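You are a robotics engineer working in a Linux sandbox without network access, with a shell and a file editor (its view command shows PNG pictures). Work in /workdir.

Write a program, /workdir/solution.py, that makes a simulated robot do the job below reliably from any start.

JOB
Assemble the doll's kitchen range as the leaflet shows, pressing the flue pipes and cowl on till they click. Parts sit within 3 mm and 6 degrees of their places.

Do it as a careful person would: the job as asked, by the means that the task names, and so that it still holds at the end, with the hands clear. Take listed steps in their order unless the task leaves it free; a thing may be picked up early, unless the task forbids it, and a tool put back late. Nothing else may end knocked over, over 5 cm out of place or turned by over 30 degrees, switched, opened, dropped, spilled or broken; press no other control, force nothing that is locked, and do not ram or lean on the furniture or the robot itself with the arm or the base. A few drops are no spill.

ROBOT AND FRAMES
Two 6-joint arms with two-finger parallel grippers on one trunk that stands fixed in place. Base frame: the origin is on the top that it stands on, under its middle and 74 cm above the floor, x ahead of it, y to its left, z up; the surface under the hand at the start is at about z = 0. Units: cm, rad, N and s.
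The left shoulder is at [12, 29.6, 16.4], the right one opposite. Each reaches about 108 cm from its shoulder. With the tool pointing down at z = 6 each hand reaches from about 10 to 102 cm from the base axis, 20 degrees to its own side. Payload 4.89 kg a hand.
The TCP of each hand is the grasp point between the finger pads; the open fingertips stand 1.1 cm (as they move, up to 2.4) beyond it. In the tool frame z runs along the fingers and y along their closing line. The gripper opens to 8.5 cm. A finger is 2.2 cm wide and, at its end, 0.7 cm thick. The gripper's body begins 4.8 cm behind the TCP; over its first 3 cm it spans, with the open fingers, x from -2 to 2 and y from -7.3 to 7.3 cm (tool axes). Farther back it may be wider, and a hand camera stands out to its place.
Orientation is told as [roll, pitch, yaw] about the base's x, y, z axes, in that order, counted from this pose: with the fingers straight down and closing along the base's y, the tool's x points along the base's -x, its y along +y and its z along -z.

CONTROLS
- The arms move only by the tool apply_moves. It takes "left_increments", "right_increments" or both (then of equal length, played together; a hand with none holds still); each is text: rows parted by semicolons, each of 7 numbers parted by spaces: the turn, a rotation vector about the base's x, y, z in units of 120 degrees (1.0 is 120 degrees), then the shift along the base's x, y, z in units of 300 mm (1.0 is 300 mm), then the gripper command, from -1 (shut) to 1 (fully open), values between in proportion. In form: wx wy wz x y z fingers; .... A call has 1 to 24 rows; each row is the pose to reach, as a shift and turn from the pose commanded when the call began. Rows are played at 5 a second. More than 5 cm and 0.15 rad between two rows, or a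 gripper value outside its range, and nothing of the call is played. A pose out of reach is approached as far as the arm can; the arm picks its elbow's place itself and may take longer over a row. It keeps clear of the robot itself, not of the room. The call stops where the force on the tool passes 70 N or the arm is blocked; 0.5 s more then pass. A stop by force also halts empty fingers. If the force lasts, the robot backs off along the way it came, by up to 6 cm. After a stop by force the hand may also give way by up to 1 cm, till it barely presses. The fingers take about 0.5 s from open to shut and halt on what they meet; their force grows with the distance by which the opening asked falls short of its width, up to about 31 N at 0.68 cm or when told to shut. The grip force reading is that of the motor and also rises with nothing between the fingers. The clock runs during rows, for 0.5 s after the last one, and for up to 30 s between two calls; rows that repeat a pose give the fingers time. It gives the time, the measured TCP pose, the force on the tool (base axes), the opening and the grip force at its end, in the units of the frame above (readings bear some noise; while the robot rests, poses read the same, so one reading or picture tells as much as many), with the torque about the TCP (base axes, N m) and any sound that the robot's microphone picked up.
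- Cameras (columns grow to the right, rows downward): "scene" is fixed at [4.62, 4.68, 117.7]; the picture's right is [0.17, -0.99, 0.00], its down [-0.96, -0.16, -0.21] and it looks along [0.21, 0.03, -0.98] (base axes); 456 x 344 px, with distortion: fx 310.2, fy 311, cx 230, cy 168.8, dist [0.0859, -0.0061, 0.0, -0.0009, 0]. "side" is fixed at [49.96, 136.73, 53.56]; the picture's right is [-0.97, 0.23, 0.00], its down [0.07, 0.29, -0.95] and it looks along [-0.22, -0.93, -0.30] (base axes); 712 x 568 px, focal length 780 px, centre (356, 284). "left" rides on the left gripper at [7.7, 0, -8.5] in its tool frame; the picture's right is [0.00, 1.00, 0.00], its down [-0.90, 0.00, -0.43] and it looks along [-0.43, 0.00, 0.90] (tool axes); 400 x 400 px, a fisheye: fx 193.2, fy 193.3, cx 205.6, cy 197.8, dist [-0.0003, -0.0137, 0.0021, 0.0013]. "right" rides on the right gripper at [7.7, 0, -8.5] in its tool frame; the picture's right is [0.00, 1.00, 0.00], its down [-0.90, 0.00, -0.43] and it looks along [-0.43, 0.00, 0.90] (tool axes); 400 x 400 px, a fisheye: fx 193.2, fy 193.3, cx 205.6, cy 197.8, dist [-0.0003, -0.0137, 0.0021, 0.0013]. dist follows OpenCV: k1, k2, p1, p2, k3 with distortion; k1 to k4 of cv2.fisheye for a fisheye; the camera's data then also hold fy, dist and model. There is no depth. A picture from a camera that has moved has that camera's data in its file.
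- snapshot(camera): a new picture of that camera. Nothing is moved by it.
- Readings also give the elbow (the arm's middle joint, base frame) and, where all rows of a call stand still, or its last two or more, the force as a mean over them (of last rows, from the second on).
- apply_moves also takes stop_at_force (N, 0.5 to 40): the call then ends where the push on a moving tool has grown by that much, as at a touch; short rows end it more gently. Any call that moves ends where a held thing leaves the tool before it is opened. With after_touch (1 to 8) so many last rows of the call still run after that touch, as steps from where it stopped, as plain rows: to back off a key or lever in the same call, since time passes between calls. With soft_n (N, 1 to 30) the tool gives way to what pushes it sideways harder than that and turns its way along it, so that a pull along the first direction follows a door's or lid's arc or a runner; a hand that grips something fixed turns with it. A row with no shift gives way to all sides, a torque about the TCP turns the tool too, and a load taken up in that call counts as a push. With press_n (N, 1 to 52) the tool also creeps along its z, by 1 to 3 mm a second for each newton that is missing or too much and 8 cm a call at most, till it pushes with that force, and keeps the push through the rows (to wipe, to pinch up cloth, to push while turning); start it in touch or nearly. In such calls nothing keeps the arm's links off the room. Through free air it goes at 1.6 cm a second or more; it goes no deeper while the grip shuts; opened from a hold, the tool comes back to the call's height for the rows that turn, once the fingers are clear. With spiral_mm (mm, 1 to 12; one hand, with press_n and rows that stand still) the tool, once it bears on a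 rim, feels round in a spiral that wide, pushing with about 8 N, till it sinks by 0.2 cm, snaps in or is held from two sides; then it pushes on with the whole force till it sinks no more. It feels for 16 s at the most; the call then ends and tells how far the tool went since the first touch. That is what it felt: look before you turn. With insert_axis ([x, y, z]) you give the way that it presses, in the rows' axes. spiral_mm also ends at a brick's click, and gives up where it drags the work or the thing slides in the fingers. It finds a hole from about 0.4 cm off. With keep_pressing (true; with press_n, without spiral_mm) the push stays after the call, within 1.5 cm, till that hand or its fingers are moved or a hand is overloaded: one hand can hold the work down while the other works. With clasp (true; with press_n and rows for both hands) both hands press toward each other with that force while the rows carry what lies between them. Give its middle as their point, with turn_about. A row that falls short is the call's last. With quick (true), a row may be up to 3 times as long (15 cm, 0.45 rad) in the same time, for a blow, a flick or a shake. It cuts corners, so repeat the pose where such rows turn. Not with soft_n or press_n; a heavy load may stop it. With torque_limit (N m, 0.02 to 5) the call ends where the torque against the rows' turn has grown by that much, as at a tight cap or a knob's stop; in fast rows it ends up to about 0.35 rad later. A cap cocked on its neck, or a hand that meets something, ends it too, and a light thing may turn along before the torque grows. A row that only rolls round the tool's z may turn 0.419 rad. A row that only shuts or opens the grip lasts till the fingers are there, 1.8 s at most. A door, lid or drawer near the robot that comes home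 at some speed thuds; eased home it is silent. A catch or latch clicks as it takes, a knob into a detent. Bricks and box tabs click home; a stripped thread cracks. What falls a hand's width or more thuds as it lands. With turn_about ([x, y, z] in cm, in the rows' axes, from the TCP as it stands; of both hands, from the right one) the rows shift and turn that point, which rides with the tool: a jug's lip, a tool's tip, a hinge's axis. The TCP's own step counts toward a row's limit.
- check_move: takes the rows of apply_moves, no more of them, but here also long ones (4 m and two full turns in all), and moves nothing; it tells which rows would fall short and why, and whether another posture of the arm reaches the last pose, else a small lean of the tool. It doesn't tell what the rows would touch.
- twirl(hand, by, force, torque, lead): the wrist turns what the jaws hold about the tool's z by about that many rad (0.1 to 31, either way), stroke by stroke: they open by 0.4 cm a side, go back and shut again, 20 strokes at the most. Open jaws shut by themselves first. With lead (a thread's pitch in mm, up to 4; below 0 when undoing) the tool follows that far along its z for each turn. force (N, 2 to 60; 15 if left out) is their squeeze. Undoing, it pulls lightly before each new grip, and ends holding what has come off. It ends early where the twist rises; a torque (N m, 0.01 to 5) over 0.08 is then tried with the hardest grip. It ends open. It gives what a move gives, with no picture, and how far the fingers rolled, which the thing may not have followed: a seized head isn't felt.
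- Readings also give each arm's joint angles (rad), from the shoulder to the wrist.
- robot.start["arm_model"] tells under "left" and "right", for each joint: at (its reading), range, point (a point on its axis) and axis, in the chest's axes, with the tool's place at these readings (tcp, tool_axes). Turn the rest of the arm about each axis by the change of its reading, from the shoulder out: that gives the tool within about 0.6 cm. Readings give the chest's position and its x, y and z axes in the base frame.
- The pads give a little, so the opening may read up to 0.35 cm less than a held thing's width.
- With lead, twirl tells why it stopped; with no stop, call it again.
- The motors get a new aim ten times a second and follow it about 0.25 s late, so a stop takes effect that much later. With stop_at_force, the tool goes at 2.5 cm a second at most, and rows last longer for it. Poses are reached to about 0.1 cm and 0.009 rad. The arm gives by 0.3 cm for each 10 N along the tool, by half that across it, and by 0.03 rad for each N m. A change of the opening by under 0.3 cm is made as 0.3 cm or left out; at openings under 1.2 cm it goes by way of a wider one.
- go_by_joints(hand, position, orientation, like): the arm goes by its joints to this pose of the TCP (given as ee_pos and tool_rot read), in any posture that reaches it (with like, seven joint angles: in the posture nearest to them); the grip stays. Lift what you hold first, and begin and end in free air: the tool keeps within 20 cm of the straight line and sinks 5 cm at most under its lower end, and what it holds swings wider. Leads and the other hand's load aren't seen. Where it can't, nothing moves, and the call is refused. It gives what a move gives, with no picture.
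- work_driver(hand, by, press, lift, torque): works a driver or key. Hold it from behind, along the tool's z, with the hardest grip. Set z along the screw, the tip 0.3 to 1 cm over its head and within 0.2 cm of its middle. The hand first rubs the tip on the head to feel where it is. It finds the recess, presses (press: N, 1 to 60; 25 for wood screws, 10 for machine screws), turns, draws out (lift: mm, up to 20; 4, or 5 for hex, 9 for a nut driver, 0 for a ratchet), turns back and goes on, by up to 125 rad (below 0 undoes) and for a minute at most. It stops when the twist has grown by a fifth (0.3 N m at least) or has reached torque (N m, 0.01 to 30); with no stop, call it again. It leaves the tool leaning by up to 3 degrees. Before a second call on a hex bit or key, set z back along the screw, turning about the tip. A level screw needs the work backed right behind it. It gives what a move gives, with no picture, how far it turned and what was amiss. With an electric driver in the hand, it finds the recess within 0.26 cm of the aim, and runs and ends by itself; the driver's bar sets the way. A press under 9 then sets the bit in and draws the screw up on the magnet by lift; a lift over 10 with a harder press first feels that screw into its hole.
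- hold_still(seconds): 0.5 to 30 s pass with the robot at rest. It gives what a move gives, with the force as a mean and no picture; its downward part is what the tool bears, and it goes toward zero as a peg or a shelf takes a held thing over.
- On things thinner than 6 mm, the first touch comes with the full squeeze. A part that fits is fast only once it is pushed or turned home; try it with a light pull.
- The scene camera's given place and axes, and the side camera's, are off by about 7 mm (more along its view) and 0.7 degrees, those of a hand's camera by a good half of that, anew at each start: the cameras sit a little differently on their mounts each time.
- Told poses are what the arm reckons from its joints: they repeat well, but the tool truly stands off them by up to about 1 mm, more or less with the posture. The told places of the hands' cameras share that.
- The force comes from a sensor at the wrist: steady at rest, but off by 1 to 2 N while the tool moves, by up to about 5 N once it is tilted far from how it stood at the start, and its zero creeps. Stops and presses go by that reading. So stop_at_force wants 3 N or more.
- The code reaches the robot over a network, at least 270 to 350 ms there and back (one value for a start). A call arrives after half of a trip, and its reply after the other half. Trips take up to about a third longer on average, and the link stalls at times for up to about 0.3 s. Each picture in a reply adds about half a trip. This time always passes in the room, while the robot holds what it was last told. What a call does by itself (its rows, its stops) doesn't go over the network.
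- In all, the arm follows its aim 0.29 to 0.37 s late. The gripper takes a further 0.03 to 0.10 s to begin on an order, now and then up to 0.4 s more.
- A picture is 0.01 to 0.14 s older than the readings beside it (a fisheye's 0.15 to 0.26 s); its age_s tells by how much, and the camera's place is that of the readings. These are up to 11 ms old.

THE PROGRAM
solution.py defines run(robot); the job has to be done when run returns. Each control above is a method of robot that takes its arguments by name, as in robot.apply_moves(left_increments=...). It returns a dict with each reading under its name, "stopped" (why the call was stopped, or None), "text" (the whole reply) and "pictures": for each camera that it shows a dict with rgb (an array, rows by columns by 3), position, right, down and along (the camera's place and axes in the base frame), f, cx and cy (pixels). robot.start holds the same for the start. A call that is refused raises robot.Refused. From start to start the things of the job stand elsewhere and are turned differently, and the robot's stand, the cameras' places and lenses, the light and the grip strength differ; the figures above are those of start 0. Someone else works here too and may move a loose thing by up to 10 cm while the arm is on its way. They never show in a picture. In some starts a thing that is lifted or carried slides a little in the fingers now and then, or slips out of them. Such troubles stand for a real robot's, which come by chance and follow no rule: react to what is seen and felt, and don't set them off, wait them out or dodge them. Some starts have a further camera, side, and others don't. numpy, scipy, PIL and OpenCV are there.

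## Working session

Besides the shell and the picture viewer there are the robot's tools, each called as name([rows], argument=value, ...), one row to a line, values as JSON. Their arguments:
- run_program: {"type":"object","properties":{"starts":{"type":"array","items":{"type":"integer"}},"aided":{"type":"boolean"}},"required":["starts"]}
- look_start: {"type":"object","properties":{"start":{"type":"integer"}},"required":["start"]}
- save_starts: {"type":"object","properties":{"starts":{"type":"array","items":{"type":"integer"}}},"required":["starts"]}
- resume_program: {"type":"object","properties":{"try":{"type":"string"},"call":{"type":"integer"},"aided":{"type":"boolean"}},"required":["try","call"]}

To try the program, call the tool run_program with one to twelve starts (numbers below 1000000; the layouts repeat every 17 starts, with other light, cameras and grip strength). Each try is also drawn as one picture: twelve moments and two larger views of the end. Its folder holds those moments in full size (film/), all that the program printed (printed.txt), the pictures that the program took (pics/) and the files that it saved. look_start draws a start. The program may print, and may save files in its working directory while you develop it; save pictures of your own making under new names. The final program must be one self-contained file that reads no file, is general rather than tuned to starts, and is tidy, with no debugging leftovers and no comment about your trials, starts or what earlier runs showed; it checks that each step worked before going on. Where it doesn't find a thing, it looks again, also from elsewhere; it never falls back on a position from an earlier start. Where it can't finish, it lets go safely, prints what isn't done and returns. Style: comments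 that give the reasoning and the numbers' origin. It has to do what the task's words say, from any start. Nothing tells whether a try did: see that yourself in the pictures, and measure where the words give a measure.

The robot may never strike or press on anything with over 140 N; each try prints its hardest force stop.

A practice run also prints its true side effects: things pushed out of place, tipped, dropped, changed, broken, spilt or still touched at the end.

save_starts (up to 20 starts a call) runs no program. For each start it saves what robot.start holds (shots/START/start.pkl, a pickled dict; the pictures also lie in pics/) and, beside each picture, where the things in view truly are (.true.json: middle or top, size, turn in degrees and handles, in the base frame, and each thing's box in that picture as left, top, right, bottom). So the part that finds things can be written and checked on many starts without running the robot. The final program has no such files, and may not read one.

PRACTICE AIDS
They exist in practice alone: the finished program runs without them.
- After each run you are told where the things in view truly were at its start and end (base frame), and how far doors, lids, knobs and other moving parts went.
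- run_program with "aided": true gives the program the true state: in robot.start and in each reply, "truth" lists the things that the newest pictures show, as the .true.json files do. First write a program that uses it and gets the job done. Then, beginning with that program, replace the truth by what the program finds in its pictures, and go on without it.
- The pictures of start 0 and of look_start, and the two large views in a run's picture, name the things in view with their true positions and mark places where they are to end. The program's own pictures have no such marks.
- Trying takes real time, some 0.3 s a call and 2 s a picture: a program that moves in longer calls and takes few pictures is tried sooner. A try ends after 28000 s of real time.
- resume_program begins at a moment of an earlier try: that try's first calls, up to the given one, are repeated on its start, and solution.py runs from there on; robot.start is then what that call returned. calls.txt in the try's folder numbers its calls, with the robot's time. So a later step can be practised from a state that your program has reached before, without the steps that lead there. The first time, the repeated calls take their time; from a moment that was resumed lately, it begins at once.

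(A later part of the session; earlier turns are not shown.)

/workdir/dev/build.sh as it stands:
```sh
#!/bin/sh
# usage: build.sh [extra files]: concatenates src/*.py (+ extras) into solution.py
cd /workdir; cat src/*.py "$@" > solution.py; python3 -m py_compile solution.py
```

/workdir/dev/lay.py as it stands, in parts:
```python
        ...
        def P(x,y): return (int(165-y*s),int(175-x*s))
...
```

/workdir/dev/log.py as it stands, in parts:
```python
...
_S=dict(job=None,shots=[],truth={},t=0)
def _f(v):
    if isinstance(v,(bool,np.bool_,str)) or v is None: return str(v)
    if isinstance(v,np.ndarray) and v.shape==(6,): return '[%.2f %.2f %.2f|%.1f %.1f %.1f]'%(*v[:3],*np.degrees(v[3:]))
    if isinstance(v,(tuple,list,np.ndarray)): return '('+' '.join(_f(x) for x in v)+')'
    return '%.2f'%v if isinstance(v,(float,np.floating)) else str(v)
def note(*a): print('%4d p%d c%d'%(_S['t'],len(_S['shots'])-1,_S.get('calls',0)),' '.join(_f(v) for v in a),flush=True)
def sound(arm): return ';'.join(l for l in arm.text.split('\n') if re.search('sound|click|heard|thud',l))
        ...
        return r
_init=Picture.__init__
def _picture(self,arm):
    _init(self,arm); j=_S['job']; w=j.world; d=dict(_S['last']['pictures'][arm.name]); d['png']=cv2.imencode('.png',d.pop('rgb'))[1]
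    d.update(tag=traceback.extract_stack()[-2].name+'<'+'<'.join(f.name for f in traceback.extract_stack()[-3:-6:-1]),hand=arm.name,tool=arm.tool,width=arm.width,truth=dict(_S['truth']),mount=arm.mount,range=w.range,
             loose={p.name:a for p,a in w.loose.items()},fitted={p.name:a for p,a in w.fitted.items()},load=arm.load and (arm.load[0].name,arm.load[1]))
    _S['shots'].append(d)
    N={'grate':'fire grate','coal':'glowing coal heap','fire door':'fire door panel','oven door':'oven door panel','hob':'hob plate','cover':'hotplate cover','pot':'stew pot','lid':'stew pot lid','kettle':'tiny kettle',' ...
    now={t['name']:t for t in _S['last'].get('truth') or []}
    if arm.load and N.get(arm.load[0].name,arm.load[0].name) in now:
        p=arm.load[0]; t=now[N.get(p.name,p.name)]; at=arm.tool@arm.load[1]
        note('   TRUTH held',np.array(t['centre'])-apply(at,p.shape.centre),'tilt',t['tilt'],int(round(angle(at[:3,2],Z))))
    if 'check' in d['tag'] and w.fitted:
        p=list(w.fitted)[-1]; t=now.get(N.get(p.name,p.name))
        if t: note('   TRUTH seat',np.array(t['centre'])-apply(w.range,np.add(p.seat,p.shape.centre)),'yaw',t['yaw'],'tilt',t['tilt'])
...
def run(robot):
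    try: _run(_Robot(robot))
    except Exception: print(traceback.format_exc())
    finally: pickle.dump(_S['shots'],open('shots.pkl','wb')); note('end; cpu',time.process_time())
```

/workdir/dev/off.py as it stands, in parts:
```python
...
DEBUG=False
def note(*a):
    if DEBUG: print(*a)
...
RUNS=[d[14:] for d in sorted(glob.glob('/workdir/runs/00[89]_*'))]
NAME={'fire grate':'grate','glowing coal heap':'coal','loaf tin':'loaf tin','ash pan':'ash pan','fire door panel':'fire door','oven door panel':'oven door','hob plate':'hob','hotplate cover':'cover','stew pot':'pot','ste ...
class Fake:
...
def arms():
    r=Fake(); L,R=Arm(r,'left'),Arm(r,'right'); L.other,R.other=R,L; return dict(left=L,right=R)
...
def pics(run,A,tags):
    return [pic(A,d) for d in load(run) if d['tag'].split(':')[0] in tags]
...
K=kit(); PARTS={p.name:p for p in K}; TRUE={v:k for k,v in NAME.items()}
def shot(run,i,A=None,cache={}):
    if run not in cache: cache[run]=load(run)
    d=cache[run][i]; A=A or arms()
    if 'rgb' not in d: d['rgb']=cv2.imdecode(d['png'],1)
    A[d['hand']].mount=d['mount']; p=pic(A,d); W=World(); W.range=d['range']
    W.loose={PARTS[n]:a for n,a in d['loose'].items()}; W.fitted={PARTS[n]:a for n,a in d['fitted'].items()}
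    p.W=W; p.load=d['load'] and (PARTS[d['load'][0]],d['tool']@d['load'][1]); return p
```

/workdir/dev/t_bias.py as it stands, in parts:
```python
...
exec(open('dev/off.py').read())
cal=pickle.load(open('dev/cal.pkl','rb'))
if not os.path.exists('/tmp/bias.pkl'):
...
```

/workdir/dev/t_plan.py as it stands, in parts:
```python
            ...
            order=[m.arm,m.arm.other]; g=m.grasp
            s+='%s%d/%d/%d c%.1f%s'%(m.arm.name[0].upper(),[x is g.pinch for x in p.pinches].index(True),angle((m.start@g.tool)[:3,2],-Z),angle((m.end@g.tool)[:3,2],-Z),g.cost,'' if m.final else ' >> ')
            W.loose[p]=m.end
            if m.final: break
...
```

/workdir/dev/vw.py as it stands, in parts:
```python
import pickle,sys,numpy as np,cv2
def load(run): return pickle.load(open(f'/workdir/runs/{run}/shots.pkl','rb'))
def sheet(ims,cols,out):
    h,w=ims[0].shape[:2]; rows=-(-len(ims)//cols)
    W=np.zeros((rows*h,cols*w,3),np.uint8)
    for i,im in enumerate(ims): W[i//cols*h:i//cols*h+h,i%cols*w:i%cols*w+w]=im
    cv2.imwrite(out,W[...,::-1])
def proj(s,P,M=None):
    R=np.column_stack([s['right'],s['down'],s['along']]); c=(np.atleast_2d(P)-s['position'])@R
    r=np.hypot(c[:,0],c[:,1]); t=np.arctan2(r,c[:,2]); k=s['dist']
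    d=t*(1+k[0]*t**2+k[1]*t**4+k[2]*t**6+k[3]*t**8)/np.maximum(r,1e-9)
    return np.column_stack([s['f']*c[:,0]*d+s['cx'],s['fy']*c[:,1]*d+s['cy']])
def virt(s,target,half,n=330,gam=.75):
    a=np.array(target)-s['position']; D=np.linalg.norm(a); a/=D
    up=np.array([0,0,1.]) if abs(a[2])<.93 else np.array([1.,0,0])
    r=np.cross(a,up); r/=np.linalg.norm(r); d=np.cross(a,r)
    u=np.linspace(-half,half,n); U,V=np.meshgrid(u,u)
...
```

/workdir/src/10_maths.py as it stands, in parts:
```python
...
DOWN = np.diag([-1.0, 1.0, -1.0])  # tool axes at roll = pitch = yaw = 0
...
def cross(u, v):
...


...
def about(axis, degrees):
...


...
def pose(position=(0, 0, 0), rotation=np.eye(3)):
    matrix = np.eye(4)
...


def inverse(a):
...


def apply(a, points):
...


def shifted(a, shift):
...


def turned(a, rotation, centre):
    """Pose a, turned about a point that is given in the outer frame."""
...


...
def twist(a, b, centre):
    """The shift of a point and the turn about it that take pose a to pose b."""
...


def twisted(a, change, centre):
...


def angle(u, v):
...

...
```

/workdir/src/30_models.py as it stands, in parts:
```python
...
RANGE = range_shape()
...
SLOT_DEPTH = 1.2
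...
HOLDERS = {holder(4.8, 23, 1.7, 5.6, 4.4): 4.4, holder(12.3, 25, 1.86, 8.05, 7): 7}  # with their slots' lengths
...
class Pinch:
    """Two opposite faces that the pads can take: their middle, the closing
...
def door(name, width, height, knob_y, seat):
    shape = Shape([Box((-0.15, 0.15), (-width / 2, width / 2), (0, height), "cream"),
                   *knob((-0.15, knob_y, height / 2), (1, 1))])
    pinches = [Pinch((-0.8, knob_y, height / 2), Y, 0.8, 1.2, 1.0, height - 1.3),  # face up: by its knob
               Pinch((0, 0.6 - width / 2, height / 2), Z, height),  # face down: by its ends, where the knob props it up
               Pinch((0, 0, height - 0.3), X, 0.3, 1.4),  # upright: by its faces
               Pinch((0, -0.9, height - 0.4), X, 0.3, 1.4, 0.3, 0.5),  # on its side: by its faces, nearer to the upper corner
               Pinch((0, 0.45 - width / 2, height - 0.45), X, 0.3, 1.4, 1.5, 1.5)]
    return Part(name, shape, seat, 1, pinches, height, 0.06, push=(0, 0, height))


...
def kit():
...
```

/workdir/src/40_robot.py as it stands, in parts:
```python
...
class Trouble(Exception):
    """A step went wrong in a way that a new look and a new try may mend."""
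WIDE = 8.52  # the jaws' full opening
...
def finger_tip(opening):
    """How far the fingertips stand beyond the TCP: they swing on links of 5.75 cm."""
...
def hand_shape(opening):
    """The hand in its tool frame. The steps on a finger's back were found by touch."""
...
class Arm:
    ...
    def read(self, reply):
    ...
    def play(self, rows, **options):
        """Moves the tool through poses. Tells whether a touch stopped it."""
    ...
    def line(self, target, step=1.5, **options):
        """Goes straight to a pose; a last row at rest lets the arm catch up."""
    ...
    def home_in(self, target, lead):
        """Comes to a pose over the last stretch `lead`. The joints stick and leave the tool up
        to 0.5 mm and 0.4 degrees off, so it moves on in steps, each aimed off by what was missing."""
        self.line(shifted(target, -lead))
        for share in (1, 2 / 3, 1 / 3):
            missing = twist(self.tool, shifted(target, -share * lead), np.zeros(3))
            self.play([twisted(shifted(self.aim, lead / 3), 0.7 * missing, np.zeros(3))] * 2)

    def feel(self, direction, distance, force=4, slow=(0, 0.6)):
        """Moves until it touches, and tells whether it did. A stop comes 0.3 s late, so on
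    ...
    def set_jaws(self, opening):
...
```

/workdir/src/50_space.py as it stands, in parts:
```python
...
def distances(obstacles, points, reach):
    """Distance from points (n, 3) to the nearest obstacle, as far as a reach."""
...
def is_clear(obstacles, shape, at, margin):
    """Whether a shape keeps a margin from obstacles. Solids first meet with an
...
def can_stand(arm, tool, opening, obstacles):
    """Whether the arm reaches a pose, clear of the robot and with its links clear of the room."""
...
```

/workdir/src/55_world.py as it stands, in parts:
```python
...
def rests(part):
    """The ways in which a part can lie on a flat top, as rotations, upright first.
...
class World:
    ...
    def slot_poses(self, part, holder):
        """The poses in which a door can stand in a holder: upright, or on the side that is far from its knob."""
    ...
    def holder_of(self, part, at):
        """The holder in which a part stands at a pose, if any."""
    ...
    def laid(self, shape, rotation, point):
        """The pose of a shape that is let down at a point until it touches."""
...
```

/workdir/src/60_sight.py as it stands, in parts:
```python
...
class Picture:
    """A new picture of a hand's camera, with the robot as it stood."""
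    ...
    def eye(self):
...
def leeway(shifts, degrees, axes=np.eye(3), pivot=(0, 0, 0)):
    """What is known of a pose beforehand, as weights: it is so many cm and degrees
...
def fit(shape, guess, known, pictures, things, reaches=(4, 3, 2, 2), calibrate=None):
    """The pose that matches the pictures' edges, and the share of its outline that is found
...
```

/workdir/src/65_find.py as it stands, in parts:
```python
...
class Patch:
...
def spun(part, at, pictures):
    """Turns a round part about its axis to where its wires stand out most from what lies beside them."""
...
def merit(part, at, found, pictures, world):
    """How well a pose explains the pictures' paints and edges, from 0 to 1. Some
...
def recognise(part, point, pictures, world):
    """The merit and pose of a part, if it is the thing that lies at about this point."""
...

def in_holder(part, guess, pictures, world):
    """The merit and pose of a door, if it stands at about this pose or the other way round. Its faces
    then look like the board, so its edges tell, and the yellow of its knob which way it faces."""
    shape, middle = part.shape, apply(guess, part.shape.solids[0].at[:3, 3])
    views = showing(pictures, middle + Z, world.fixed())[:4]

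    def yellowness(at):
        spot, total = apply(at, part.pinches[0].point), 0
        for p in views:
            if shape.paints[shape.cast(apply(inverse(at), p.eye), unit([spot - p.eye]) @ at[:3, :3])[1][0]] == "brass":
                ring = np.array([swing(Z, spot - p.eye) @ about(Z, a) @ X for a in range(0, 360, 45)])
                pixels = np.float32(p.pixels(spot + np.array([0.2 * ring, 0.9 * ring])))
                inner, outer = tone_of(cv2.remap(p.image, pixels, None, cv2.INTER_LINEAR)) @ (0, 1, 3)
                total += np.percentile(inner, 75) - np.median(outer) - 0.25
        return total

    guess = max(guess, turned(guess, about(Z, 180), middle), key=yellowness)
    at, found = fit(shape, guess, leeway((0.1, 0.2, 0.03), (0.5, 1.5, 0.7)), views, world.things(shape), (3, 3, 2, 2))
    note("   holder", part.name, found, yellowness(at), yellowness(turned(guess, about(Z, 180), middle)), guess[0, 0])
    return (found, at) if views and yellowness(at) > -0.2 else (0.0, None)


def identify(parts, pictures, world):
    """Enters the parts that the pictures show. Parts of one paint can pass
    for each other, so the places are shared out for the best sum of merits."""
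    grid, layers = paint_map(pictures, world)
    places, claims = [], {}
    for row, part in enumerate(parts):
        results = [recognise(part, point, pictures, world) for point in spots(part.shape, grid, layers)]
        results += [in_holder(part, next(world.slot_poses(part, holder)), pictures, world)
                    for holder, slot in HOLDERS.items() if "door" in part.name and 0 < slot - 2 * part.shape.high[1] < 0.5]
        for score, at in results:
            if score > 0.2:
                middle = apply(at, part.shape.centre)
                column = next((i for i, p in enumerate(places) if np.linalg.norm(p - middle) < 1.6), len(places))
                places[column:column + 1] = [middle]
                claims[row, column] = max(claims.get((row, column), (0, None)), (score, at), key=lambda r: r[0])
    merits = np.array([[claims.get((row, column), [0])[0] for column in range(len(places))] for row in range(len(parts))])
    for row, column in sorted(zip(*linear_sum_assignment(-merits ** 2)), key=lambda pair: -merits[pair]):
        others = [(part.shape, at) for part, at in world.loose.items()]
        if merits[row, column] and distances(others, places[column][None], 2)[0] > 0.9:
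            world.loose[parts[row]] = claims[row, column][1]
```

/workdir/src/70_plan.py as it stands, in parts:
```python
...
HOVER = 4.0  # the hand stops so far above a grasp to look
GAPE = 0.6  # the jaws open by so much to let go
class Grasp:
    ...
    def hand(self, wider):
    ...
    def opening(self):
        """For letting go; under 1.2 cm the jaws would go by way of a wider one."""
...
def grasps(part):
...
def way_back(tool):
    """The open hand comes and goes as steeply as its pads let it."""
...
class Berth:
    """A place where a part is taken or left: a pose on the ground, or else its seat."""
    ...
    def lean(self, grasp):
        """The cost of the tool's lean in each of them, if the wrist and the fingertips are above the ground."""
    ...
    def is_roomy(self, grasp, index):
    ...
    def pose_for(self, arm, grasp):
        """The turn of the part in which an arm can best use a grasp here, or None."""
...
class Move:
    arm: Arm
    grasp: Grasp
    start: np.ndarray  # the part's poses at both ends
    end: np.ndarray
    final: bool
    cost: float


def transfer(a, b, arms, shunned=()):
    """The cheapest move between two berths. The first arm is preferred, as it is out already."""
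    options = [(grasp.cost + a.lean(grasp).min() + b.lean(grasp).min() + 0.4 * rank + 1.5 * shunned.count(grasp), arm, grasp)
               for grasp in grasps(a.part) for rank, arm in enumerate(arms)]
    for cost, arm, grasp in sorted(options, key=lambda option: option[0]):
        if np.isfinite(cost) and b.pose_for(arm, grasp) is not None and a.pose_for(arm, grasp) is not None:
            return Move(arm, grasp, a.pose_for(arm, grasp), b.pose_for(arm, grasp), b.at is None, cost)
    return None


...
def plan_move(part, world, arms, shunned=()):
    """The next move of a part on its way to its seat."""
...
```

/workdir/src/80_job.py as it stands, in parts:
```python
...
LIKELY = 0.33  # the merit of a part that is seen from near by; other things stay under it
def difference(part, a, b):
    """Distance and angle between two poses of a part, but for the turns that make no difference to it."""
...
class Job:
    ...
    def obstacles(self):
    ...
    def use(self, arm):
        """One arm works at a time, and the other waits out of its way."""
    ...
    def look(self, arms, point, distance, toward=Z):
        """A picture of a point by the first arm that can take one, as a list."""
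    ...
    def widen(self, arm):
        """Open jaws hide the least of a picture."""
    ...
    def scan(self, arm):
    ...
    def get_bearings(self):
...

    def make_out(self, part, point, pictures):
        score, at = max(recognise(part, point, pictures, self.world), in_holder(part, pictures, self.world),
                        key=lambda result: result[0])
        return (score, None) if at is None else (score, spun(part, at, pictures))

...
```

```bash
cd /workdir && ./py - <<'E'
def sub(f,a,b,n=1):
    s=open(f).read(); assert s.count(a)>=1,(f,a); open(f,'w').write(s.replace(a,b,n))
f='src/65_find.py'
sub(f,'def in_holder(part, guess, pictures, world):','def in_holder(part, guess, pictures, world, least_yellow):')
sub(f,'''    note("   holder", part.name, found, yellowness(at), yellowness(turned(guess, about(Z, 180), middle)), guess[0, 0])
    return (found, at) if views and yellowness(at) > -0.2 else (0.0, None)''','''    return (found, at) if views and yellowness(at) > least_yellow else (0.0, None)''')
sub(f,'next(world.slot_poses(part, holder)), pictures, world)','next(world.slot_poses(part, holder)), pictures, world, 0.2)')
f='src/70_plan.py'
sub(f,'''    start: np.ndarray  # the part's poses at both ends
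    end: np.ndarray
''','''    start: np.ndarray  # the part's poses at both ends, in the range's frame, since the board can slide
    end: np.ndarray
''')
sub(f,'''            return Move(arm, grasp, a.pose_for(arm, grasp), b.pose_for(arm, grasp), b.at is None, cost)''','''            start, end = (inverse(a.world.range) @ berth.pose_for(arm, grasp) for berth in (a, b))
            return Move(arm, grasp, start, end, b.at is None, cost)''')
f='src/40_robot.py'
sub(f,'''            self.play([twisted(shifted(self.aim, lead / 3), 0.7 * missing, np.zeros(3))] * 2)
''','''            self.play([twisted(shifted(self.aim, lead / 3), 0.7 * missing, np.zeros(3))] * 2)
            trace(missing)
''')
f='src/80_job.py'
s=open(f).read()
a=s.index('    def make_out(')
s=s[:a]+'''    def make_out(self, part, pictures):
        """The merit and pose of a part, if it is about where it is thought to be."""
        world, guess = self.world, self.world.loose[part]
        if world.holder_of(part, guess):
            return in_holder(part, guess, pictures, world, -0.2)
        score, at = recognise(part, apply(guess, part.shape.centre), pictures, world)
        if score < LIKELY and not is_clear([(RANGE, world.range)], part.shape, guess, 0.2):
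            at, score = fit(part.plain.shape, guess, leeway(0.15, 3), pictures, world.things(part.shape))
            score -= 0.15  # edges alone agree more easily than edges and paints
        return (score, None) if at is None else (score, spun(part, at, pictures))

    def search(self, part, point):
        """Looks about a point, then over the whole table, for a part that isn't where it was."""
        world = self.world
        world.loose.pop(part, None)
        if point is not None:
            identify([part], self.look(self.arms, point, 24) + self.look(self.arms, point, 24, (0.5, 0.3, 1)), world)
        note("search near", part.name, part in world.loose)
        if part not in world.loose:
            pictures = [picture for arm in list(self.arms) for picture in self.scan(arm)]
            world.loose = {p: at for p, at in world.loose.items() if world.holder_of(p, at)}
            identify([p for p in self.parts if p not in world.fitted and p not in world.loose], pictures, world)
        if part not in world.loose:
            raise Trouble(f"the {part.name} was not found")

    def inspect(self, part):
        """Looks at a part from near by until two results agree. Tells whether it is there."""
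        world, pictures = self.world, []
        for bearing in (20, 140, 260):
            before = world.loose[part]
            pictures += self.look(self.arms, apply(before, part.shape.centre), 17, about(Z, bearing) @ about(Y, 25) @ Z)
            score, at = self.make_out(part, pictures)
            note("inspect", part.name, score, at is not None and difference(part, at, before))
            if score < LIKELY:
                return False
            world.loose[part] = at
            distance, degrees = difference(part, at, before)
            if distance < 0.5 and degrees < 10 and len(pictures) > bool(part.wires):
                break
        return True

    def refit_range(self, pictures, load=()):
        """The board can slide, and the arm's error changes with its posture."""
        world = self.world
        things = [(part.shape, world.range @ at) for part, at in world.fitted.items()] + list(load)
        at, found = fit(RANGE, world.range, leeway((0.12, 0.12, 0.04), (0.1, 0.1, 0.4)), pictures, things)
        if found < 0.55:
            wide = fit(RANGE, world.range, leeway((1, 1, 0.04), (0.1, 0.1, 3)), pictures, things, (14, 10, 8, 6, 4, 3, 2, 2))
            at, found = wide if wide[1] > found + 0.1 else (at, found)
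        note("range", found, twist(world.range, at, RANGE.centre))
        if found > 0.35:
            world.range = at

    def locate(self, host, picture, load):
        """The range's frame as the thing that takes a part gives it: a holder, a fitted part or the
        range itself. Seen in one picture with the held part, the arm's own error drops out."""
        world = self.world
        if host not in HOLDERS:
            self.refit_range([picture], load)
        if host is None:
            return world.range
        if host in HOLDERS:
            shape, guess, seat, known = host, world.range, np.eye(4), leeway((0.2, 0.2, 0.03), (0.1, 0.1, 0.4))
        else:
            shape, guess, seat = host.plain.shape, world.range @ world.fitted[host], pose(host.seat)
            known = leeway((0.07, 0.07, 0.02), (0.1, 0.1, 0.4))
        at, found = fit(shape, guess, known, [picture], world.things(shape, getattr(host, "shape", None)) + load)
        note("host", found, twist(guess, at, shape.centre))
        return (at if found > 0.4 else guess) @ inverse(seat)

    def measure_load(self, move):
        """The pads fix a part across their faces; along them it may have slid or swung. One picture
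        hardly shows a shift along the view, so that is believed only where the part fits much better."""
        arm, pinch = move.arm, move.grasp.pinch
        if arm.width < max(0.12, pinch.width - 0.6):
            raise Trouble("the part has slipped out")
        picture, (part, held) = Picture(arm), arm.load
        shape, guess, axes = part.plain.shape, arm.tool @ held, arm.tool[:3, :3]
        pivot, down = apply(guess, pinch.point), -way_back(arm.tool)
        lever = pivot - apply(guess, shape.centre)
        at, found = fit(shape, guess, leeway((0.04, 0.02, 0.04), (0.3, 1, 0.3), axes, lever), [picture], [], (3, 2, 2))
        falling = leeway((0.06, 0.02, 0.4), (0.3, 6, 0.3), np.column_stack([cross(axes[:, 1], down), axes[:, 1], down]), lever)
        slides = [(0, 0)] + list(itertools.product((0.3, 0.7, 1.1), (-24, -12, 0, 12, 24)) if found < 0.5 else ())
        slid, better = max((fit(shape, shifted(turned(guess, about(axes[:, 1], degrees), pivot), drop * down), falling,
                                [picture], [], (6, 4, 3, 2, 2)) for drop, degrees in slides), key=lambda result: result[1])
        note("load", found, twist(guess, at, shape.centre), better, twist(guess, slid, shape.centre), "SLID" * (better > found + 0.12))
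        arm.load = part, inverse(arm.tool) @ (slid if better > found + 0.12 else at)
        return picture

    # ---- Handling parts

    def take(self, move):
        arm, grasp, world = move.arm, move.grasp, self.world
        part, pinch, start = grasp.part, grasp.pinch, world.range @ move.start
        back = way_back(start @ grasp.tool)
        hover = shifted(start @ grasp.tool, HOVER * back)
        self.use(arm)
        if not is_clear(self.obstacles(), hand_shape(8.5), hover, 1.0):
            arm.set_jaws(pinch.width + pinch.room)
        self.travel(arm, hover)
        picture, shape = Picture(arm), part.plain.shape
        at, found = fit(shape, start, leeway((0.15, 0.15, 0.04), (0.7, 0.7, 3)), [picture], world.things(part.shape))
        score = merit(part, at, found, [picture], world)
        note("hover", found, score, twist(start, at, shape.centre))
        if found < 0.3 or score < 0.2 and found < 0.5:
            raise Trouble(f"the {part.name} is no longer there")
        world.loose[part], tool = at, at @ grasp.tool
        arm.opening = pinch.width + pinch.room
        arm.line(shifted(tool, 3.4 * back))
        arm.home_in(shifted(tool, 2.8 * back), -0.6 * back)
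        touched = arm.feel(-back, 2.8, 5)
        note("down", touched, twist(tool, arm.tool, np.zeros(3)), arm.force)
        if (arm.tool[:3, 3] - tool[:3, 3]) @ back > 0.25:
            raise Trouble(f"the fingers met something on their way to the {part.name}")
        if touched:
            arm.line(shifted(arm.aim, 0.08 * back))
        arm.set_jaws(0)
        note("shut", arm.width, pinch.width, arm.force)
        if not -0.4 < arm.width - pinch.width < 0.35 or arm.width < 0.12:
            raise Trouble(f"the {part.name} was not gripped")
        # Shutting has centred the part and turned its faces to the pads.
        slip = twist(np.eye(4), inverse(arm.tool) @ tool, np.zeros(3)) * (1, 0, 1, 0, 1, 0)
        arm.load = part, twisted(np.eye(4), slip, np.zeros(3)) @ inverse(grasp.tool)
        move.start = inverse(world.range) @ world.loose.pop(part)
        arm.line(shifted(arm.aim, HOVER * Z), 0.8)
        self.measure_load(move)

    def let_go(self, move):
        arm = move.arm
        arm.set_jaws(move.grasp.opening())
        arm.load = None
        arm.line(shifted(arm.aim, 1.5 * way_back(arm.aim)), 0.3)
        arm.line(shifted(arm.aim, (HOVER - 1.5) * way_back(arm.aim)))

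    def ease_in(self, move, place, host, way, travel, plays, is_in):
        """Brings the held part to a pose in the range's frame, along a straight way. Where it meets
        a rim, it is drawn back and tried a little to the side. Tells how far it stays from the pose."""
        arm, part, world = move.arm, move.grasp.part, self.world
        out, level = world.range[:3, :3] @ way, not way[2]
        sideways = world.range[:3, :3] @ np.column_stack([Z if level else X, Y])
        before = (travel + (0.6 if level else 1.5)) * out
        self.travel(arm, shifted(world.range @ place @ inverse(arm.load[1]), before + 0.1 * Z))
        for offset in probes(plays):
            picture = self.measure_load(move)
            frame = self.locate(host, picture, [(part.plain.shape, arm.tool @ arm.load[1])])
            # A part that slides in level is carried in the middle of its headroom.
            goal = shifted(frame @ place @ inverse(arm.load[1]), sideways @ offset + 0.11 * Z * level)
            arm.home_in(shifted(goal, (travel + 0.2) * out), -0.4 * out)
            entry = twist(shifted(goal, (travel + 0.2) * out), arm.tool, np.zeros(3))
            touched = arm.feel(-out, travel + 0.2 + (0 if level else 0.1), 3.5, (0.7, 0.6))
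            left = (arm.tool[:3, 3] - goal[:3, 3]) @ out
            note("probe", offset, touched, left, entry, twist(goal, arm.tool, np.zeros(3)), arm.force, arm.width)
            if is_in(left):
                return left
            arm.line(shifted(arm.aim, before - left * out), 0.6)
        raise Trouble(f"the {part.name} did not go in")

    def set_down(self, move, place):
        arm, part, world = move.arm, move.grasp.part, self.world
        holder = world.holder_of(part, world.range @ place)
        if holder:
            self.ease_in(move, place, holder, Z, SLOT_DEPTH, (0.06, 1), lambda left: left < 0.6)
        else:
            self.travel(arm, shifted(world.range @ place @ inverse(arm.load[1]), HOVER * Z))
            self.measure_load(move)
            arm.line(shifted(world.range @ place @ inverse(arm.load[1]), 1.0 * Z))
            touched = arm.feel(-Z, 1.15, 3, (0, 1))
            note("set down", touched, twist(world.range @ place, arm.tool @ arm.load[1], part.shape.centre))
        world.loose[part] = world.range @ place
        self.let_go(move)
        self.widen(arm)

    def insert(self, move):
        part, pinch = move.grasp.part, move.grasp.pinch
        host, travel = next((p for p in self.parts if p.name == part.host), None), part.travel - pinch.short

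        def is_in(left):
            """A pipe stops at its catch. A door or the pan is guided after 1.2 cm, and can be pushed from there."""
            return left < (0.7 if part.clicks else 0.2) or part.push and travel - left > 1.2

        left = self.ease_in(move, move.end, host, np.array(part.out), travel, (part.play, part.play), is_in)
        clicked = part.clicks and self.press(move.arm)
        self.world.fitted[part] = pose(part.seat)
        self.let_go(move)
        if not clicked if part.clicks else part.push and left + pinch.short > 0.15:
            self.push_home(part)

    def press(self, arm):
        """Pushes down till it clicks; the arm gives 0.3 cm for each 10 N."""
        start, rest = arm.tool, arm.force
        for _ in range(8):
            arm.line(shifted(arm.aim, -0.25 * Z), 0.125)
            note("press", arm.tool[2, 3] - start[2, 3], arm.force - rest, sound(arm), arm.width)
            if "click" in arm.text or arm.force[2] - rest[2] > 33:
                break
        clicked = "click" in arm.text
        arm.line(arm.tool)
        return clicked

    def push_home(self, part):
        """Pushes a part the rest of its way with the shut fingertips."""
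        world = self.world
        out, lead = world.range[:3, :3] @ part.out, part.travel - 0.8 if not part.clicks else 1.0
        tips = np.add(part.seat, part.push) + self.offset(part)
        for arm, roll in itertools.product(self.arms, (0, 180, 90, 270, 45, 135, 225, 315)[:8 if part.out[2] else 2]):
            tool = world.range @ pose(tips + finger_tip(0) * Z, about(Z, roll) @ DOWN)
            start = shifted(tool, lead * out)
            if all(can_stand(arm, end, 0, self.obstacles()) for end in (tool, start)) and is_clear(self.obstacles(), hand_shape(0.0), start, 0.3):
                break
        else:
            raise Trouble(f"the {part.name} can't be reached")
        self.use(arm)
        arm.set_jaws(0)
        world.fitted[part] = shifted(pose(part.seat), (lead - 0.5) * np.array(part.out))
        self.travel(arm, start)
        world.fitted[part] = pose(part.seat)
        touched = arm.feel(-out, lead + 0.3, 4, (0, 1.0))
        note("push", touched, (arm.tool[:3, 3] - tool[:3, 3]) @ out, arm.force)
        if part.clicks:
            self.press(arm)
        arm.line(shifted(arm.aim, 1.0 * out))
        arm.line(shifted(arm.aim, 3 * Z))

    def offset(self, part):
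        """How far a part's host sits from its own seat."""
        host = next((p for p in self.world.fitted if p.name == part.host), None)
        return np.zeros(3) if host is None else apply(self.world.fitted[host], np.subtract(part.seat, host.seat)) - part.seat

    def check(self, part):
        """Where a part sits in the range, by two looks."""
        world, shape = self.world, part.plain.shape
        self.widen(self.arms[0])
        point = apply(world.range, np.add(part.seat, part.shape.centre))
        pictures = [p for toward in ((-0.8, 0.4, 1), (-0.25, -0.4, 1)) for p in self.look(self.arms, point, 15, world.range[:3, :3] @ toward)]
        self.refit_range(pictures)
        seat, things = world.range @ pose(part.seat + self.offset(part)), world.things(part.shape)
        at, found = fit(shape, seat, leeway((0.12, 0.12, 0.03), (0.2, 0.2, 2)), pictures, things)
        free, better = fit(shape, seat, leeway(0.3, 6), pictures, things, (6, 4, 3, 2, 2))
        note("check", part.name, found, twist(seat, at, shape.centre), better, twist(seat, spun(part, free, pictures), shape.centre))
        if found > 0.4:
            world.fitted[part] = inverse(world.range) @ at

    def recover(self, part, move):
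        """Puts a part that is still held back where it was taken, or else clears the hand."""
        arm, world = self.arms[0], self.world
        if arm.load and arm.width > 0.12:
            self.set_down(move, move.start)
            return
        if arm.load:
            world.loose[part] = world.laid(part.shape, np.eye(3), apply(arm.tool @ arm.load[1], part.shape.centre))
        arm.load = None
        arm.set_jaws(min(WIDE, max(1.3, arm.width + GAPE)) if arm.opening == 0 else arm.opening)
        arm.line(shifted(arm.aim, HOVER * way_back(arm.aim)))
        self.widen(arm)

    def fit_part(self, part):
        world, shunned, move = self.world, [], None
        for _ in range(8):
            try:
                if part not in world.loose:
                    self.search(part, None)
                if not self.inspect(part):
                    self.search(part, apply(world.loose[part], part.shape.centre))
                    continue
                move = plan_move(part, world, self.arms, shunned)
                note("move", part.name, move.arm.name, move.final, move.grasp.pinch.point, move.grasp.cost,
                     angle((move.start @ move.grasp.tool)[:3, 2], -Z), angle((move.end @ move.grasp.tool)[:3, 2], -Z))
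                shunned.append(move.grasp)
                self.take(move)
                if move.final:
                    self.insert(move)
                    self.check(part)
                    return True
                self.set_down(move, move.end)
            except Trouble as trouble:
                note("trouble", str(trouble))
                if part in world.fitted:
                    return True
                self.recover(part, move)
        return False


def probes(plays):
    """Offsets to the side, the nearest first, so close that one of them finds an opening with this much play."""
    grid = np.array(list(itertools.product(range(-4, 5), repeat=2))) * plays * 1.3
    return sorted(grid[np.abs(grid).max(axis=1) < 0.42], key=lambda offset: np.hypot(offset[0], 1.1 * offset[1]))[:13]


def run(robot):
    job = Job(robot)
    job.get_bearings()
    for part in job.parts:
        if not job.fit_part(part):
            print(f"The {part.name} is not fitted.")
    job.use(job.arms[1])
'''
open(f,'w').write(s)
E
cat > /tmp/t.py <<'E'
exec(open('dev/off.py').read())
# false slides and recovery of synthetic ones, on held pictures of run 011
rg=np.random.default_rng(0)
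for run in('011_start0','011_start5','011_start10'):
  S=load(run)
  for i,d in enumerate(S):
    if not d['load'] or not d['tag'].startswith(('insert','set_down')): continue
    A=arms(); p=shot(run,i,A); arm=p.arm; part=PARTS[d['load'][0]]; held=S[i-1]['load'][1]
    pinch=min(part.pinches,key=lambda q:abs(q.width-d['width'])+np.linalg.norm(apply(held,q.point))*.2)
    class G: pass
    g=G(); g.pinch=pinch; mv=Move(arm,g,None,None,0,0); o=[]
    for drop,deg in((0,0),(.15,0),(.3,5),(.6,-15)):
        h=inverse(arm.tool)@shifted(turned(arm.tool@held,about(arm.tool[:3,1],-deg),apply(arm.tool@held,pinch.point)),drop*way_back(arm.tool))
        arm.load=part,h; R=[]; note=lambda *a:R.append(a); Job.measure_load(None,mv); e=twist(held,arm.load[1],part.shape.centre)
        o.append('%d/%d%s %.2f %.2f %.0f'%(R[0][1]*100,R[0][3]*100,'S' if R[0][5] else ' ',e[0],e[2],np.degrees(e[4])))
    print(run[9:],i,part.name,' | '.join(o))
E
./py /tmp/t.py
```

```text
0 27 grate 64/65  0.00 -0.01 -1 | 64/65  0.01 -0.10 -1 | 45/66S 0.05 -0.12 -1 | 37/66S 0.01 -0.04 -1
0 33 loaf tin 54/59  0.00 -0.03 -2 | 59/60  -0.03 -0.13 1 | 36/60S -0.01 -0.08 -3 | 21/60S -0.02 -0.07 -4
0 37 loaf tin 62/65  -0.04 0.01 -1 | 64/65  -0.01 -0.13 -0 | 51/65S -0.06 -0.01 -1 | 38/65S -0.06 -0.01 -1
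0 43 coal 51/50  -0.00 -0.01 0 | 47/54  0.03 -0.15 -0 | 30/53S 0.01 -0.09 3 | 24/52S 0.00 0.03 -6
0 53 ash pan 67/39  -0.00 0.05 1 | 59/42  0.01 -0.06 2 | 43/69S 0.54 0.95 26 | 38/69S -0.02 0.06 1
0 61 oven door 73/74  -0.00 -0.01 -0 | 74/74  0.02 -0.14 -0 | 57/78S 0.19 -1.16 3 | 68/66  0.64 -0.69 15
5 27 grate 65/75  -0.00 -0.04 -1 | 77/75  -0.00 -0.14 -1 | 69/75  -0.02 -0.27 -4 | 41/76S 0.00 -0.13 -1
5 35 loaf tin 56/62  -0.04 -0.00 -1 | 64/63  -0.02 -0.14 -1 | 54/65  0.01 -0.31 -3 | 42/72S 0.07 -0.31 8
5 41 coal 56/43  -0.02 -0.01 0 | 57/42  0.02 -0.15 -0 | 43/59S -0.00 -0.07 -2 | 45/60S -0.02 -0.02 -3
5 47 ash pan 54/39  0.01 -0.03 -0 | 56/45  0.03 -0.14 0 | 55/45  0.02 -0.50 -6 | 45/64S -0.04 -0.62 -13
5 55 oven door 66/67  -0.03 -0.02 -0 | 67/67  -0.00 -0.13 -0 | 55/69S 0.15 -1.04 2 | 55/59  0.61 -0.69 14
5 73 fire door 64/61  0.01 -0.02 0 | 47/69S 0.07 -0.12 -1 | 34/69S 0.07 -0.13 -2 | 24/69S 0.01 -0.02 -0
5 79 hob 74/76  -0.00 -0.02 0 | 76/76  -0.00 -0.11 0 | 58/76S -0.00 -0.06 0 | 31/76S -0.00 -0.06 0
10 27 grate 55/59  0.01 -0.03 -0 | 61/60  0.01 -0.12 -0 | 47/61S 0.01 -0.08 -0 | 34/61S 0.01 -0.09 -0
10 38 loaf tin 63/63  -0.02 0.01 -0 | 63/63  0.02 -0.15 -0 | 47/64S 0.03 -0.16 -1 | 34/65S 0.02 -0.14 -1
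10 44 coal 43/53  -0.02 -0.01 -0 | 49/53  0.02 -0.16 -1 | 53/53  0.05 -0.32 -5 | 43/52  0.05 -0.59 14
10 50 ash pan 52/57  0.01 -0.03 -0 | 61/71  -0.03 -0.12 1 | 66/71  -0.15 -0.36 -4 | 39/69S -0.09 -0.34 -4
10 58 oven door 81/81  -0.00 -0.01 0 | 80/81  0.01 -0.15 -0 | 76/83  -0.15 -0.31 -4 | 69/72  0.62 -0.69 15
10 74 fire door 85/86  -0.00 -0.02 0 | 75/85  0.00 -0.11 0 | 46/86S 0.01 -0.05 0 | 47/86S 0.01 -0.06 1
```

```bash
cd /workdir && sed -i 's/W.loose\[p\]=m.end/W.loose[p]=W.range@m.end/' dev/t_plan.py && sed -i 's/^def note(\*a):/def trace(*a): pass\ndef note(*a):/' dev/off.py && (time ./py dev/t_plan.py "fire door" "oven door") 2>&1 | cut -c1-220
```

```text
L2 oven d:L2/0/0 c0.0 | fire d:!!NONE (29s)
L6 oven d:L2/2/0 c0.0 | fire d:!!NONE (10s)
L7 oven d:L2/1/0 c0.0 | fire d:L1/26/45 c0.0 >> L3/45/45 c0.9
L9 oven d:L2/2/0 c0.0 | fire d:L1/41/29 c0.6 >> L3/45/45 c0.9
L1 oven d:L2/0/0 c0.0 | fire d:R1/26/45 c0.0 >> L3/45/45 c0.9
L3 oven d:L2/1/0 c0.0 | fire d:R1/41/29 c1.3 >> L3/44/44 c0.9
L5 oven d:L2/0/0 c0.0 | fire d:!!NONE (27s)
L8 oven d:L2/0/0 c0.0 | fire d:R1/42/29 c0.3 >> R3/59/29 c0.9
L10 oven d:L2/2/0 c0.0 | fire d:L1/27/44 c0.0 >> L3/44/44 c0.9 (6s)
L12 oven d:L2/0/0 c0.0 | fire d:!!NONE (6s)
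L13 oven d:L2/4/0 c0.0 | fire d:R1/12/59 c1.3 >> L3/44/44 c0.9
L14 oven d:L2/0/0 c0.0 | fire d:!!NONE (10s)
L0 oven d:L2/0/0 c0.0 | fire d:L1/42/29 c0.3 >> L3/45/45 c0.9
L4 oven d:L2/2/0 c0.0 | fire d:R1/26/45 c0.0 >> R3/45/45 c0.9 (6s)
L11 oven d:L2/0/0 c0.0 | fire d:L1/26/44 c0.0 >> L3/45/45 c0.9 (6s)
L15 oven d:L2/1/0 c0.0 | fire d:L1/41/29 c0.3 >> L3/45/45 c0.9

real	2m9.162s
user	2m9.050s
sys	0m0.084s
```

```bash
cd /workdir && cat > /tmp/t.py <<'E'
exec(open('dev/off.py').read())
cal=pickle.load(open('dev/cal.pkl','rb')); K=kit(); P={p.name:p for p in K}
for n in('2','23','22','29','31'):
    run=[r for r in RUNS if r[9:]==n][0]
    A=arms(); W=World(); W.range=cal[run,'at']; L=pickle.load(open(f'dev/loose/loose{n}.pkl','rb')); W.loose={p:L[p.name] for p in K[5:]}; W.fitted={p:pose(p.seat) for p in K[:5]}
    for a in A.values(): a.aim=a.parked
    p=P['fire door']; at=W.loose[p]; c=apply(at,p.shape.centre); t=load(run)[-1]['truth']['fire door panel']
    print(n,c.round(1),t['centre'],t['tilt'],'x axis',at[:3,0].round(2),'raised',(-at[:3,1]).round(2),'by',W.range[1,3].round(1),'near',[(q.name,round(distances([(q.shape,a)],apply(at,p.shape.skin),5).min(),1)) for q,a in W.loose.items() if q is not p and distances([(q.shape,a)],apply(at,p.shape.skin),5).min()<4])
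    here=Berth(p,W,at); G=[g for g in grasps(p) if np.isfinite(here.lean(g).min()) and g.fits]
    R=[g for g in G if here.is_roomy(g,0)]; print('  lean ok',len(G),'roomy',len(R),{h:sorted({(p.pinches.index(g.pinch) if 0 else [x is g.pinch for x in p.pinches].index(True),int(angle(g.tool[:3,2],Y))) for g in R if here.pose_for(a,g) is not None}) for h,a in A.items()})
    for hi,h in enumerate(HOLDERS):
        for k,s in enumerate(W.slot_poses(p,h)):
            if k<2: continue
            b=Berth(p,W,s); m=transfer(b,Berth(p,W),list(A.values()))
            print('   slot',hi,k,m and (m.arm.name,round(m.cost,1)),{h:sorted({int(angle(g.tool[:3,2],Y)) for g in R if b.pose_for(a,g) is not None}) for h,a in A.items()})
E
./py /tmp/t.py
```

```text
2 [41.3 35.1  1.2] [41.3, 35.0, 1.3] 90 x axis [0.18 0.26 0.95] raised [-0.52 -0.8   0.31] by 7.0 near []
  lean ok 88 roomy 0 {'left': [], 'right': []}
   slot 0 2 None {'left': [], 'right': []}
   slot 0 3 ('left', np.float64(4.2)) {'left': [], 'right': []}
   slot 1 2 ('left', np.float64(4.2)) {'left': [], 'right': []}
   slot 1 3 ('left', np.float64(4.2)) {'left': [], 'right': []}
23 [44.3 31.8  1.3] [44.4, 31.8, 1.3] 90 x axis [-0.01  0.29  0.96] raised [-0.17  0.94 -0.29] by 7.0 near []
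  lean ok 0 roomy 0 {'left': [], 'right': []}
   slot 0 2 None {'left': [], 'right': []}
   slot 0 3 ('left', np.float64(4.2)) {'left': [], 'right': []}
   slot 1 2 ('left', np.float64(4.2)) {'left': [], 'right': []}
   slot 1 3 ('left', np.float64(4.2)) {'left': [], 'right': []}
22 [31.2 26.2  1.2] [31.2, 26.2, 1.3] 90 x axis [0.29 0.11 0.95] raised [-0.88 -0.36  0.31] by -3.0 near []
  lean ok 88 roomy 0 {'left': [], 'right': []}
   slot 0 2 ('right', np.float64(4.6)) {'left': [], 'right': []}
   slot 0 3 ('left', np.float64(4.2)) {'left': [], 'right': []}
   slot 1 2 ('left', np.float64(4.2)) {'left': [], 'right': []}
   slot 1 3 ('left', np.float64(4.2)) {'left': [], 'right': []}
29 [41.6 24.5  1.3] [41.7, 24.6, 1.3] 90 x axis [0.17 0.26 0.95] raised [ 0.4   0.86 -0.3 ] by -3.0 near []
  lean ok 0 roomy 0 {'left': [], 'right': []}
   slot 0 2 ('right', np.float64(4.6)) {'left': [], 'right': []}
   slot 0 3 ('left', np.float64(4.2)) {'left': [], 'right': []}
   slot 1 2 ('left', np.float64(4.2)) {'left': [], 'right': []}
   slot 1 3 ('left', np.float64(4.2)) {'left': [], 'right': []}
31 [45.9 12.7  1.3] [45.9, 12.7, 1.3] 90 x axis [-0.    0.29  0.96] raised [-0.13  0.95 -0.29] by 7.0 near [('hob', np.float64(1.7)), ('cowl', np.float64(2.9))]
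  lean ok 0 roomy 0 {'left': [], 'right': []}
   slot 0 2 None {'left': [], 'right': []}
   slot 0 3 ('left', np.float64(4.2)) {'left': [], 'right': []}
   slot 1 2 ('left', np.float64(4.2)) {'left': [], 'right': []}
   slot 1 3 ('left', np.float64(4.2)) {'left': [], 'right': []}
```

```bash
cd /workdir && ./py - <<'E'
def sub(f,a,b,n=1):
    s=open(f).read(); assert s.count(a)>=1,(f,a); open(f,'w').write(s.replace(a,b,n))
sub('src/30_models.py','''               Pinch((0, 0.6 - width / 2, height / 2), Z, height),  # face down: by its ends, where the knob props it up
''','''               Pinch((0, 0.6 - width / 2, height / 2), Z, height),  # face down: by its ends, where the knob props it up
               Pinch((0, 1.7 - width / 2, height / 2), Z, height, 0.7, 1.0),
''')
E
cat > dev/t_rests.py <<'E'
# routes from every rest, in free space
exec(open('dev/off.py').read())
for i,p in enumerate(K):
  if sys.argv[1:] and p.name not in sys.argv[1:]: continue
  for rest in rests(p.plain):
    A=arms(); W=World(); W.range=pose([25.2,2,.9]); W.fitted={q:pose(q.seat) for q in K[:i]}
    for a in A.values(): a.aim=a.parked
    W.loose={p:W.laid(p.shape,about(Z,37)@rest,np.array([37.,-9,2]))}; order=list(A.values()); s=''; t=time.process_time()
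    for _ in range(5):
        try: m=plan_move(p,W,order)
        except Trouble as e: s+='!!NONE'; break
        g=m.grasp; s+='%s%d/%d/%d c%.1f%s'%(m.arm.name[0].upper(),[x is g.pinch for x in p.pinches].index(True),angle((m.start@g.tool)[:3,2],-Z),angle((m.end@g.tool)[:3,2],-Z),g.cost,'' if m.final else ' >> ')
        W.loose[p]=W.range@m.end
        if m.final: break
    print(p.name,'down',(-rest[2]).round(2),s,'%ds'%(time.process_time()-t),flush=True)
E
(./py dev/t_find.py > /tmp/find.txt 2>&1 &) ; ./py dev/t_rests.py
```

```text
grate down [-0. -0. -1.] L0/0/0 c0.3 0s
grate down [0. 0. 1.] L1/44/45 c3.3 >> L1/44/45 c3.3 >> L0/0/0 c0.3 4s
grate down [ 1. -0. -0.] L1/44/45 c3.3 >> L0/0/0 c0.3 2s
loaf tin down [-0. -0. -1.] L0/0/19 c0.3 0s
loaf tin down [0. 0. 1.] L0/44/45 c1.3 >> L0/44/45 c0.6 >> L0/0/19 c0.3 3s
loaf tin down [ 1. -0. -0.] !!NONE 4s
loaf tin down [-0.  1. -0.] L0/0/0 c0.0 >> L0/44/45 c0.6 >> L0/0/19 c0.3 7s
coal down [-0. -0. -1.] L0/0/25 c1.0 0s
coal down [0. 0. 1.] L0/45/45 c0.6 >> L0/30/59 c1.3 >> L0/0/25 c1.0 6s
coal down [ 1. -0. -0.] L0/30/59 c1.3 >> L0/0/25 c1.0 3s
ash pan down [-0. -0. -1.] L0/14/14 c0.0 0s
ash pan down [ 0.09 -0.    1.  ] L0/39/45 c1.3 >> L0/59/30 c0.0 4s
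ash pan down [ 0.03 -1.   -0.  ] !!NONE 25s
ash pan down [ 0.03  1.   -0.  ] !!NONE 23s
ash pan down [ 1. -0. -0.] L0/59/30 c0.0 0s
oven door down [ 1. -0. -0.] L0/44/45 c2.3 >> L3/0/0 c0.0 1s
oven door down [-0.98  0.18  0.  ] R1/34/45 c0.3 >> L3/45/45 c0.0 3s
fire door down [ 1. -0. -0.] L0/44/45 c2.3 0s
fire door down [-0.95  0.32  0.  ] L1/26/45 c0.0 >> L4/45/45 c0.9 1s
hob down [-0. -0. -1.] L0/0/0 c0.3 0s
hob down [-0.2  -0.    0.98] !!NONE 1s
hob down [ 1. -0. -0.] !!NONE 1s
long pipe down [-0. -0. -1.] L1/0/0 c0.1 0s
long pipe down [ 1. -0.  0.] L1/45/45 c1.4 0s
brass pipe down [-0. -0. -1.] L0/0/0 c0.1 0s
brass pipe down [ 1. -0.  0.] L0/45/45 c1.4 0s
brass pipe down [0. 0. 1.] L0/45/44 c1.4 >> L0/45/45 c1.4 1s
cowl down [-0. -0. -1.] L0/0/0 c0.0 0s
cowl down [ 0.58 -0.    0.82] L0/54/15 c1.3 >> L0/29/45 c0.3 0s
cowl down [0. 0. 1.] L0/15/20 c1.0 >> L0/54/15 c1.3 >> L0/29/45 c0.3 2s
cowl down [ 0.96 -0.   -0.27] L0/29/45 c0.3 0s
pot down [-0. -0. -1.] L0/14/14 c0.0 0s
pot down [ 0.8 -0.  -0.6] L0/23/29 c0.0 0s
pot down [ 1. -0.  0.] L0/45/45 c0.0 0s
pot down [0. 0. 1.] L0/0/0 c0.3 >> L0/59/30 c1.3 >> L0/45/45 c0.0 24s
cover down [-0. -0. -1.] L0/0/0 c0.0 0s
cover down [ 0.82 -0.    0.57] !!NONE 0s
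cover down [0. 0. 1.] !!NONE 0s
kettle down [-0. -0. -1.] L0/0/0 c0.0 0s
kettle down [ 0.36 -0.    0.93] !!NONE 6s
kettle down [ 1. -0. -0.] !!NONE 7s
kettle down [ 0.91 -0.    0.42] !!NONE 7s
lid down [-0. -0. -1.] L0/0/0 c0.6 0s
lid down [ 0.75 -0.    0.66] !!NONE 2s
lid down [0. 0. 1.] !!NONE 2s
lid down [ 1. -0. -0.] L0/30/59 c1.3 0s
```

```bash
cd /workdir && ./py - <<'E'
def sub(f,a,b,n=1):
    s=open(f).read(); assert s.count(a)>=1,(f,a); open(f,'w').write(s.replace(a,b,n))
f='dev/log.py'
sub(f,"' '.join(_f(v) for v in a),flush=True)","' '.join(_f(v) for v in a),flush=True,file=_L)\n_L=open('log.txt','w'); _T=open('trace.txt','w')\ndef trace(m): print(_S['t'],_f(m),file=_T,flush=True)")
sub(f,"    except Exception: print(traceback.format_exc())","    except Exception: print(traceback.format_exc()[-600:]); note(traceback.format_exc())")
sub(f,"np.array(t['centre'])-apply(at,p.shape.centre),'tilt'","np.array(t['centre'])-apply(at,p.shape.centre),'tool',(np.array(t['centre'])-apply(at,p.shape.centre))@arm.tool[:3,:3],'tilt'")
sub(f,"    if 'check' in d['tag'] and w.fitted:","    if 'check' in d['tag'] and w.fitted and 'check' in _S['shots'][-2]['tag']:")
sub(f,"    _S['shots'].append(d)\n","    _S['shots'].append(d); pickle.dump(d,_P); _P.flush()\n")
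sub(f,"_init=Picture.__init__","_P=open('shots.pkl','wb')\n_init=Picture.__init__")
sub(f,"pickle.dump(_S['shots'],open('shots.pkl','wb')); ","")
sub('dev/vw.py',"def load(run): return pickle.load(open(f'/workdir/runs/{run}/shots.pkl','rb'))","""def load(run):
    f=open(f'/workdir/runs/{run}/shots.pkl','rb'); out=[]
    try:
        while 1: out.append(pickle.load(f))
    except (EOFError,pickle.UnpicklingError): pass
    return out[0] if isinstance(out[0],list) else out""")
E
sleep 200; cat /tmp/find.txt | cut -c1-250
```

```text
Traceback (most recent call last):
  File "/workdir/dev/t_find.py", line 11, in <module>
    good=max([s for s,at,q in C if q is p and at is not None and d(at)<1.2]+[0]); bad=max([s for s,at,q in C if q is p and at is not None and d(at)>=1.2]+[0])
                              ^
TypeError: 'NoneType' object is not iterable
```

```bash
cd /workdir && cat > dev/t_find.py <<'E'
exec(open('dev/off.py').read())
cal=pickle.load(open('dev/cal.pkl','rb')); K=kit(); parts={p.name:p for p in K}; out={}
for run in [r for r in RUNS if r[9:] in sys.argv[1:] or len(sys.argv)<2]:
    A=arms(); P=pics(run,A,('survey',)); W=World(); t0=time.process_time()
    W.range=cal[run,'at']
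    for h,a in A.items(): a.mount=cal[run,h]
    identify(K,P,W); tr={NAME[k]:v for k,v in P[-1].d['truth'].items() if k in NAME}; o=[]
    for p in K:
        c=np.array(tr[p.name]['centre']); at=W.loose.get(p)
        if at is None: o.append('MISSING '+p.name); continue
        d=np.linalg.norm((apply(at,p.shape.centre)-c)[:2]); t=angle(at[:3,2],Z)-tr[p.name]['tilt']
        if d>(1.0 if p.name=='kettle' else .45) or abs(t)>12 or p.name=='fire door' and at[2,1]>0: o.append('%s d%.1f t%d'%(p.name,d,t))
    print(run[9:],'%.0fs'%(time.process_time()-t0),' | '.join(o),flush=True)
    pickle.dump({p.name:at for p,at in W.loose.items()},open(f'dev/loose/loose{run[9:]}.pkl','wb'))
E
(nice ./py dev/t_find.py > /tmp/find.txt 2>&1 &); dev/build.sh dev/log.py
```

```text
(no output)
```

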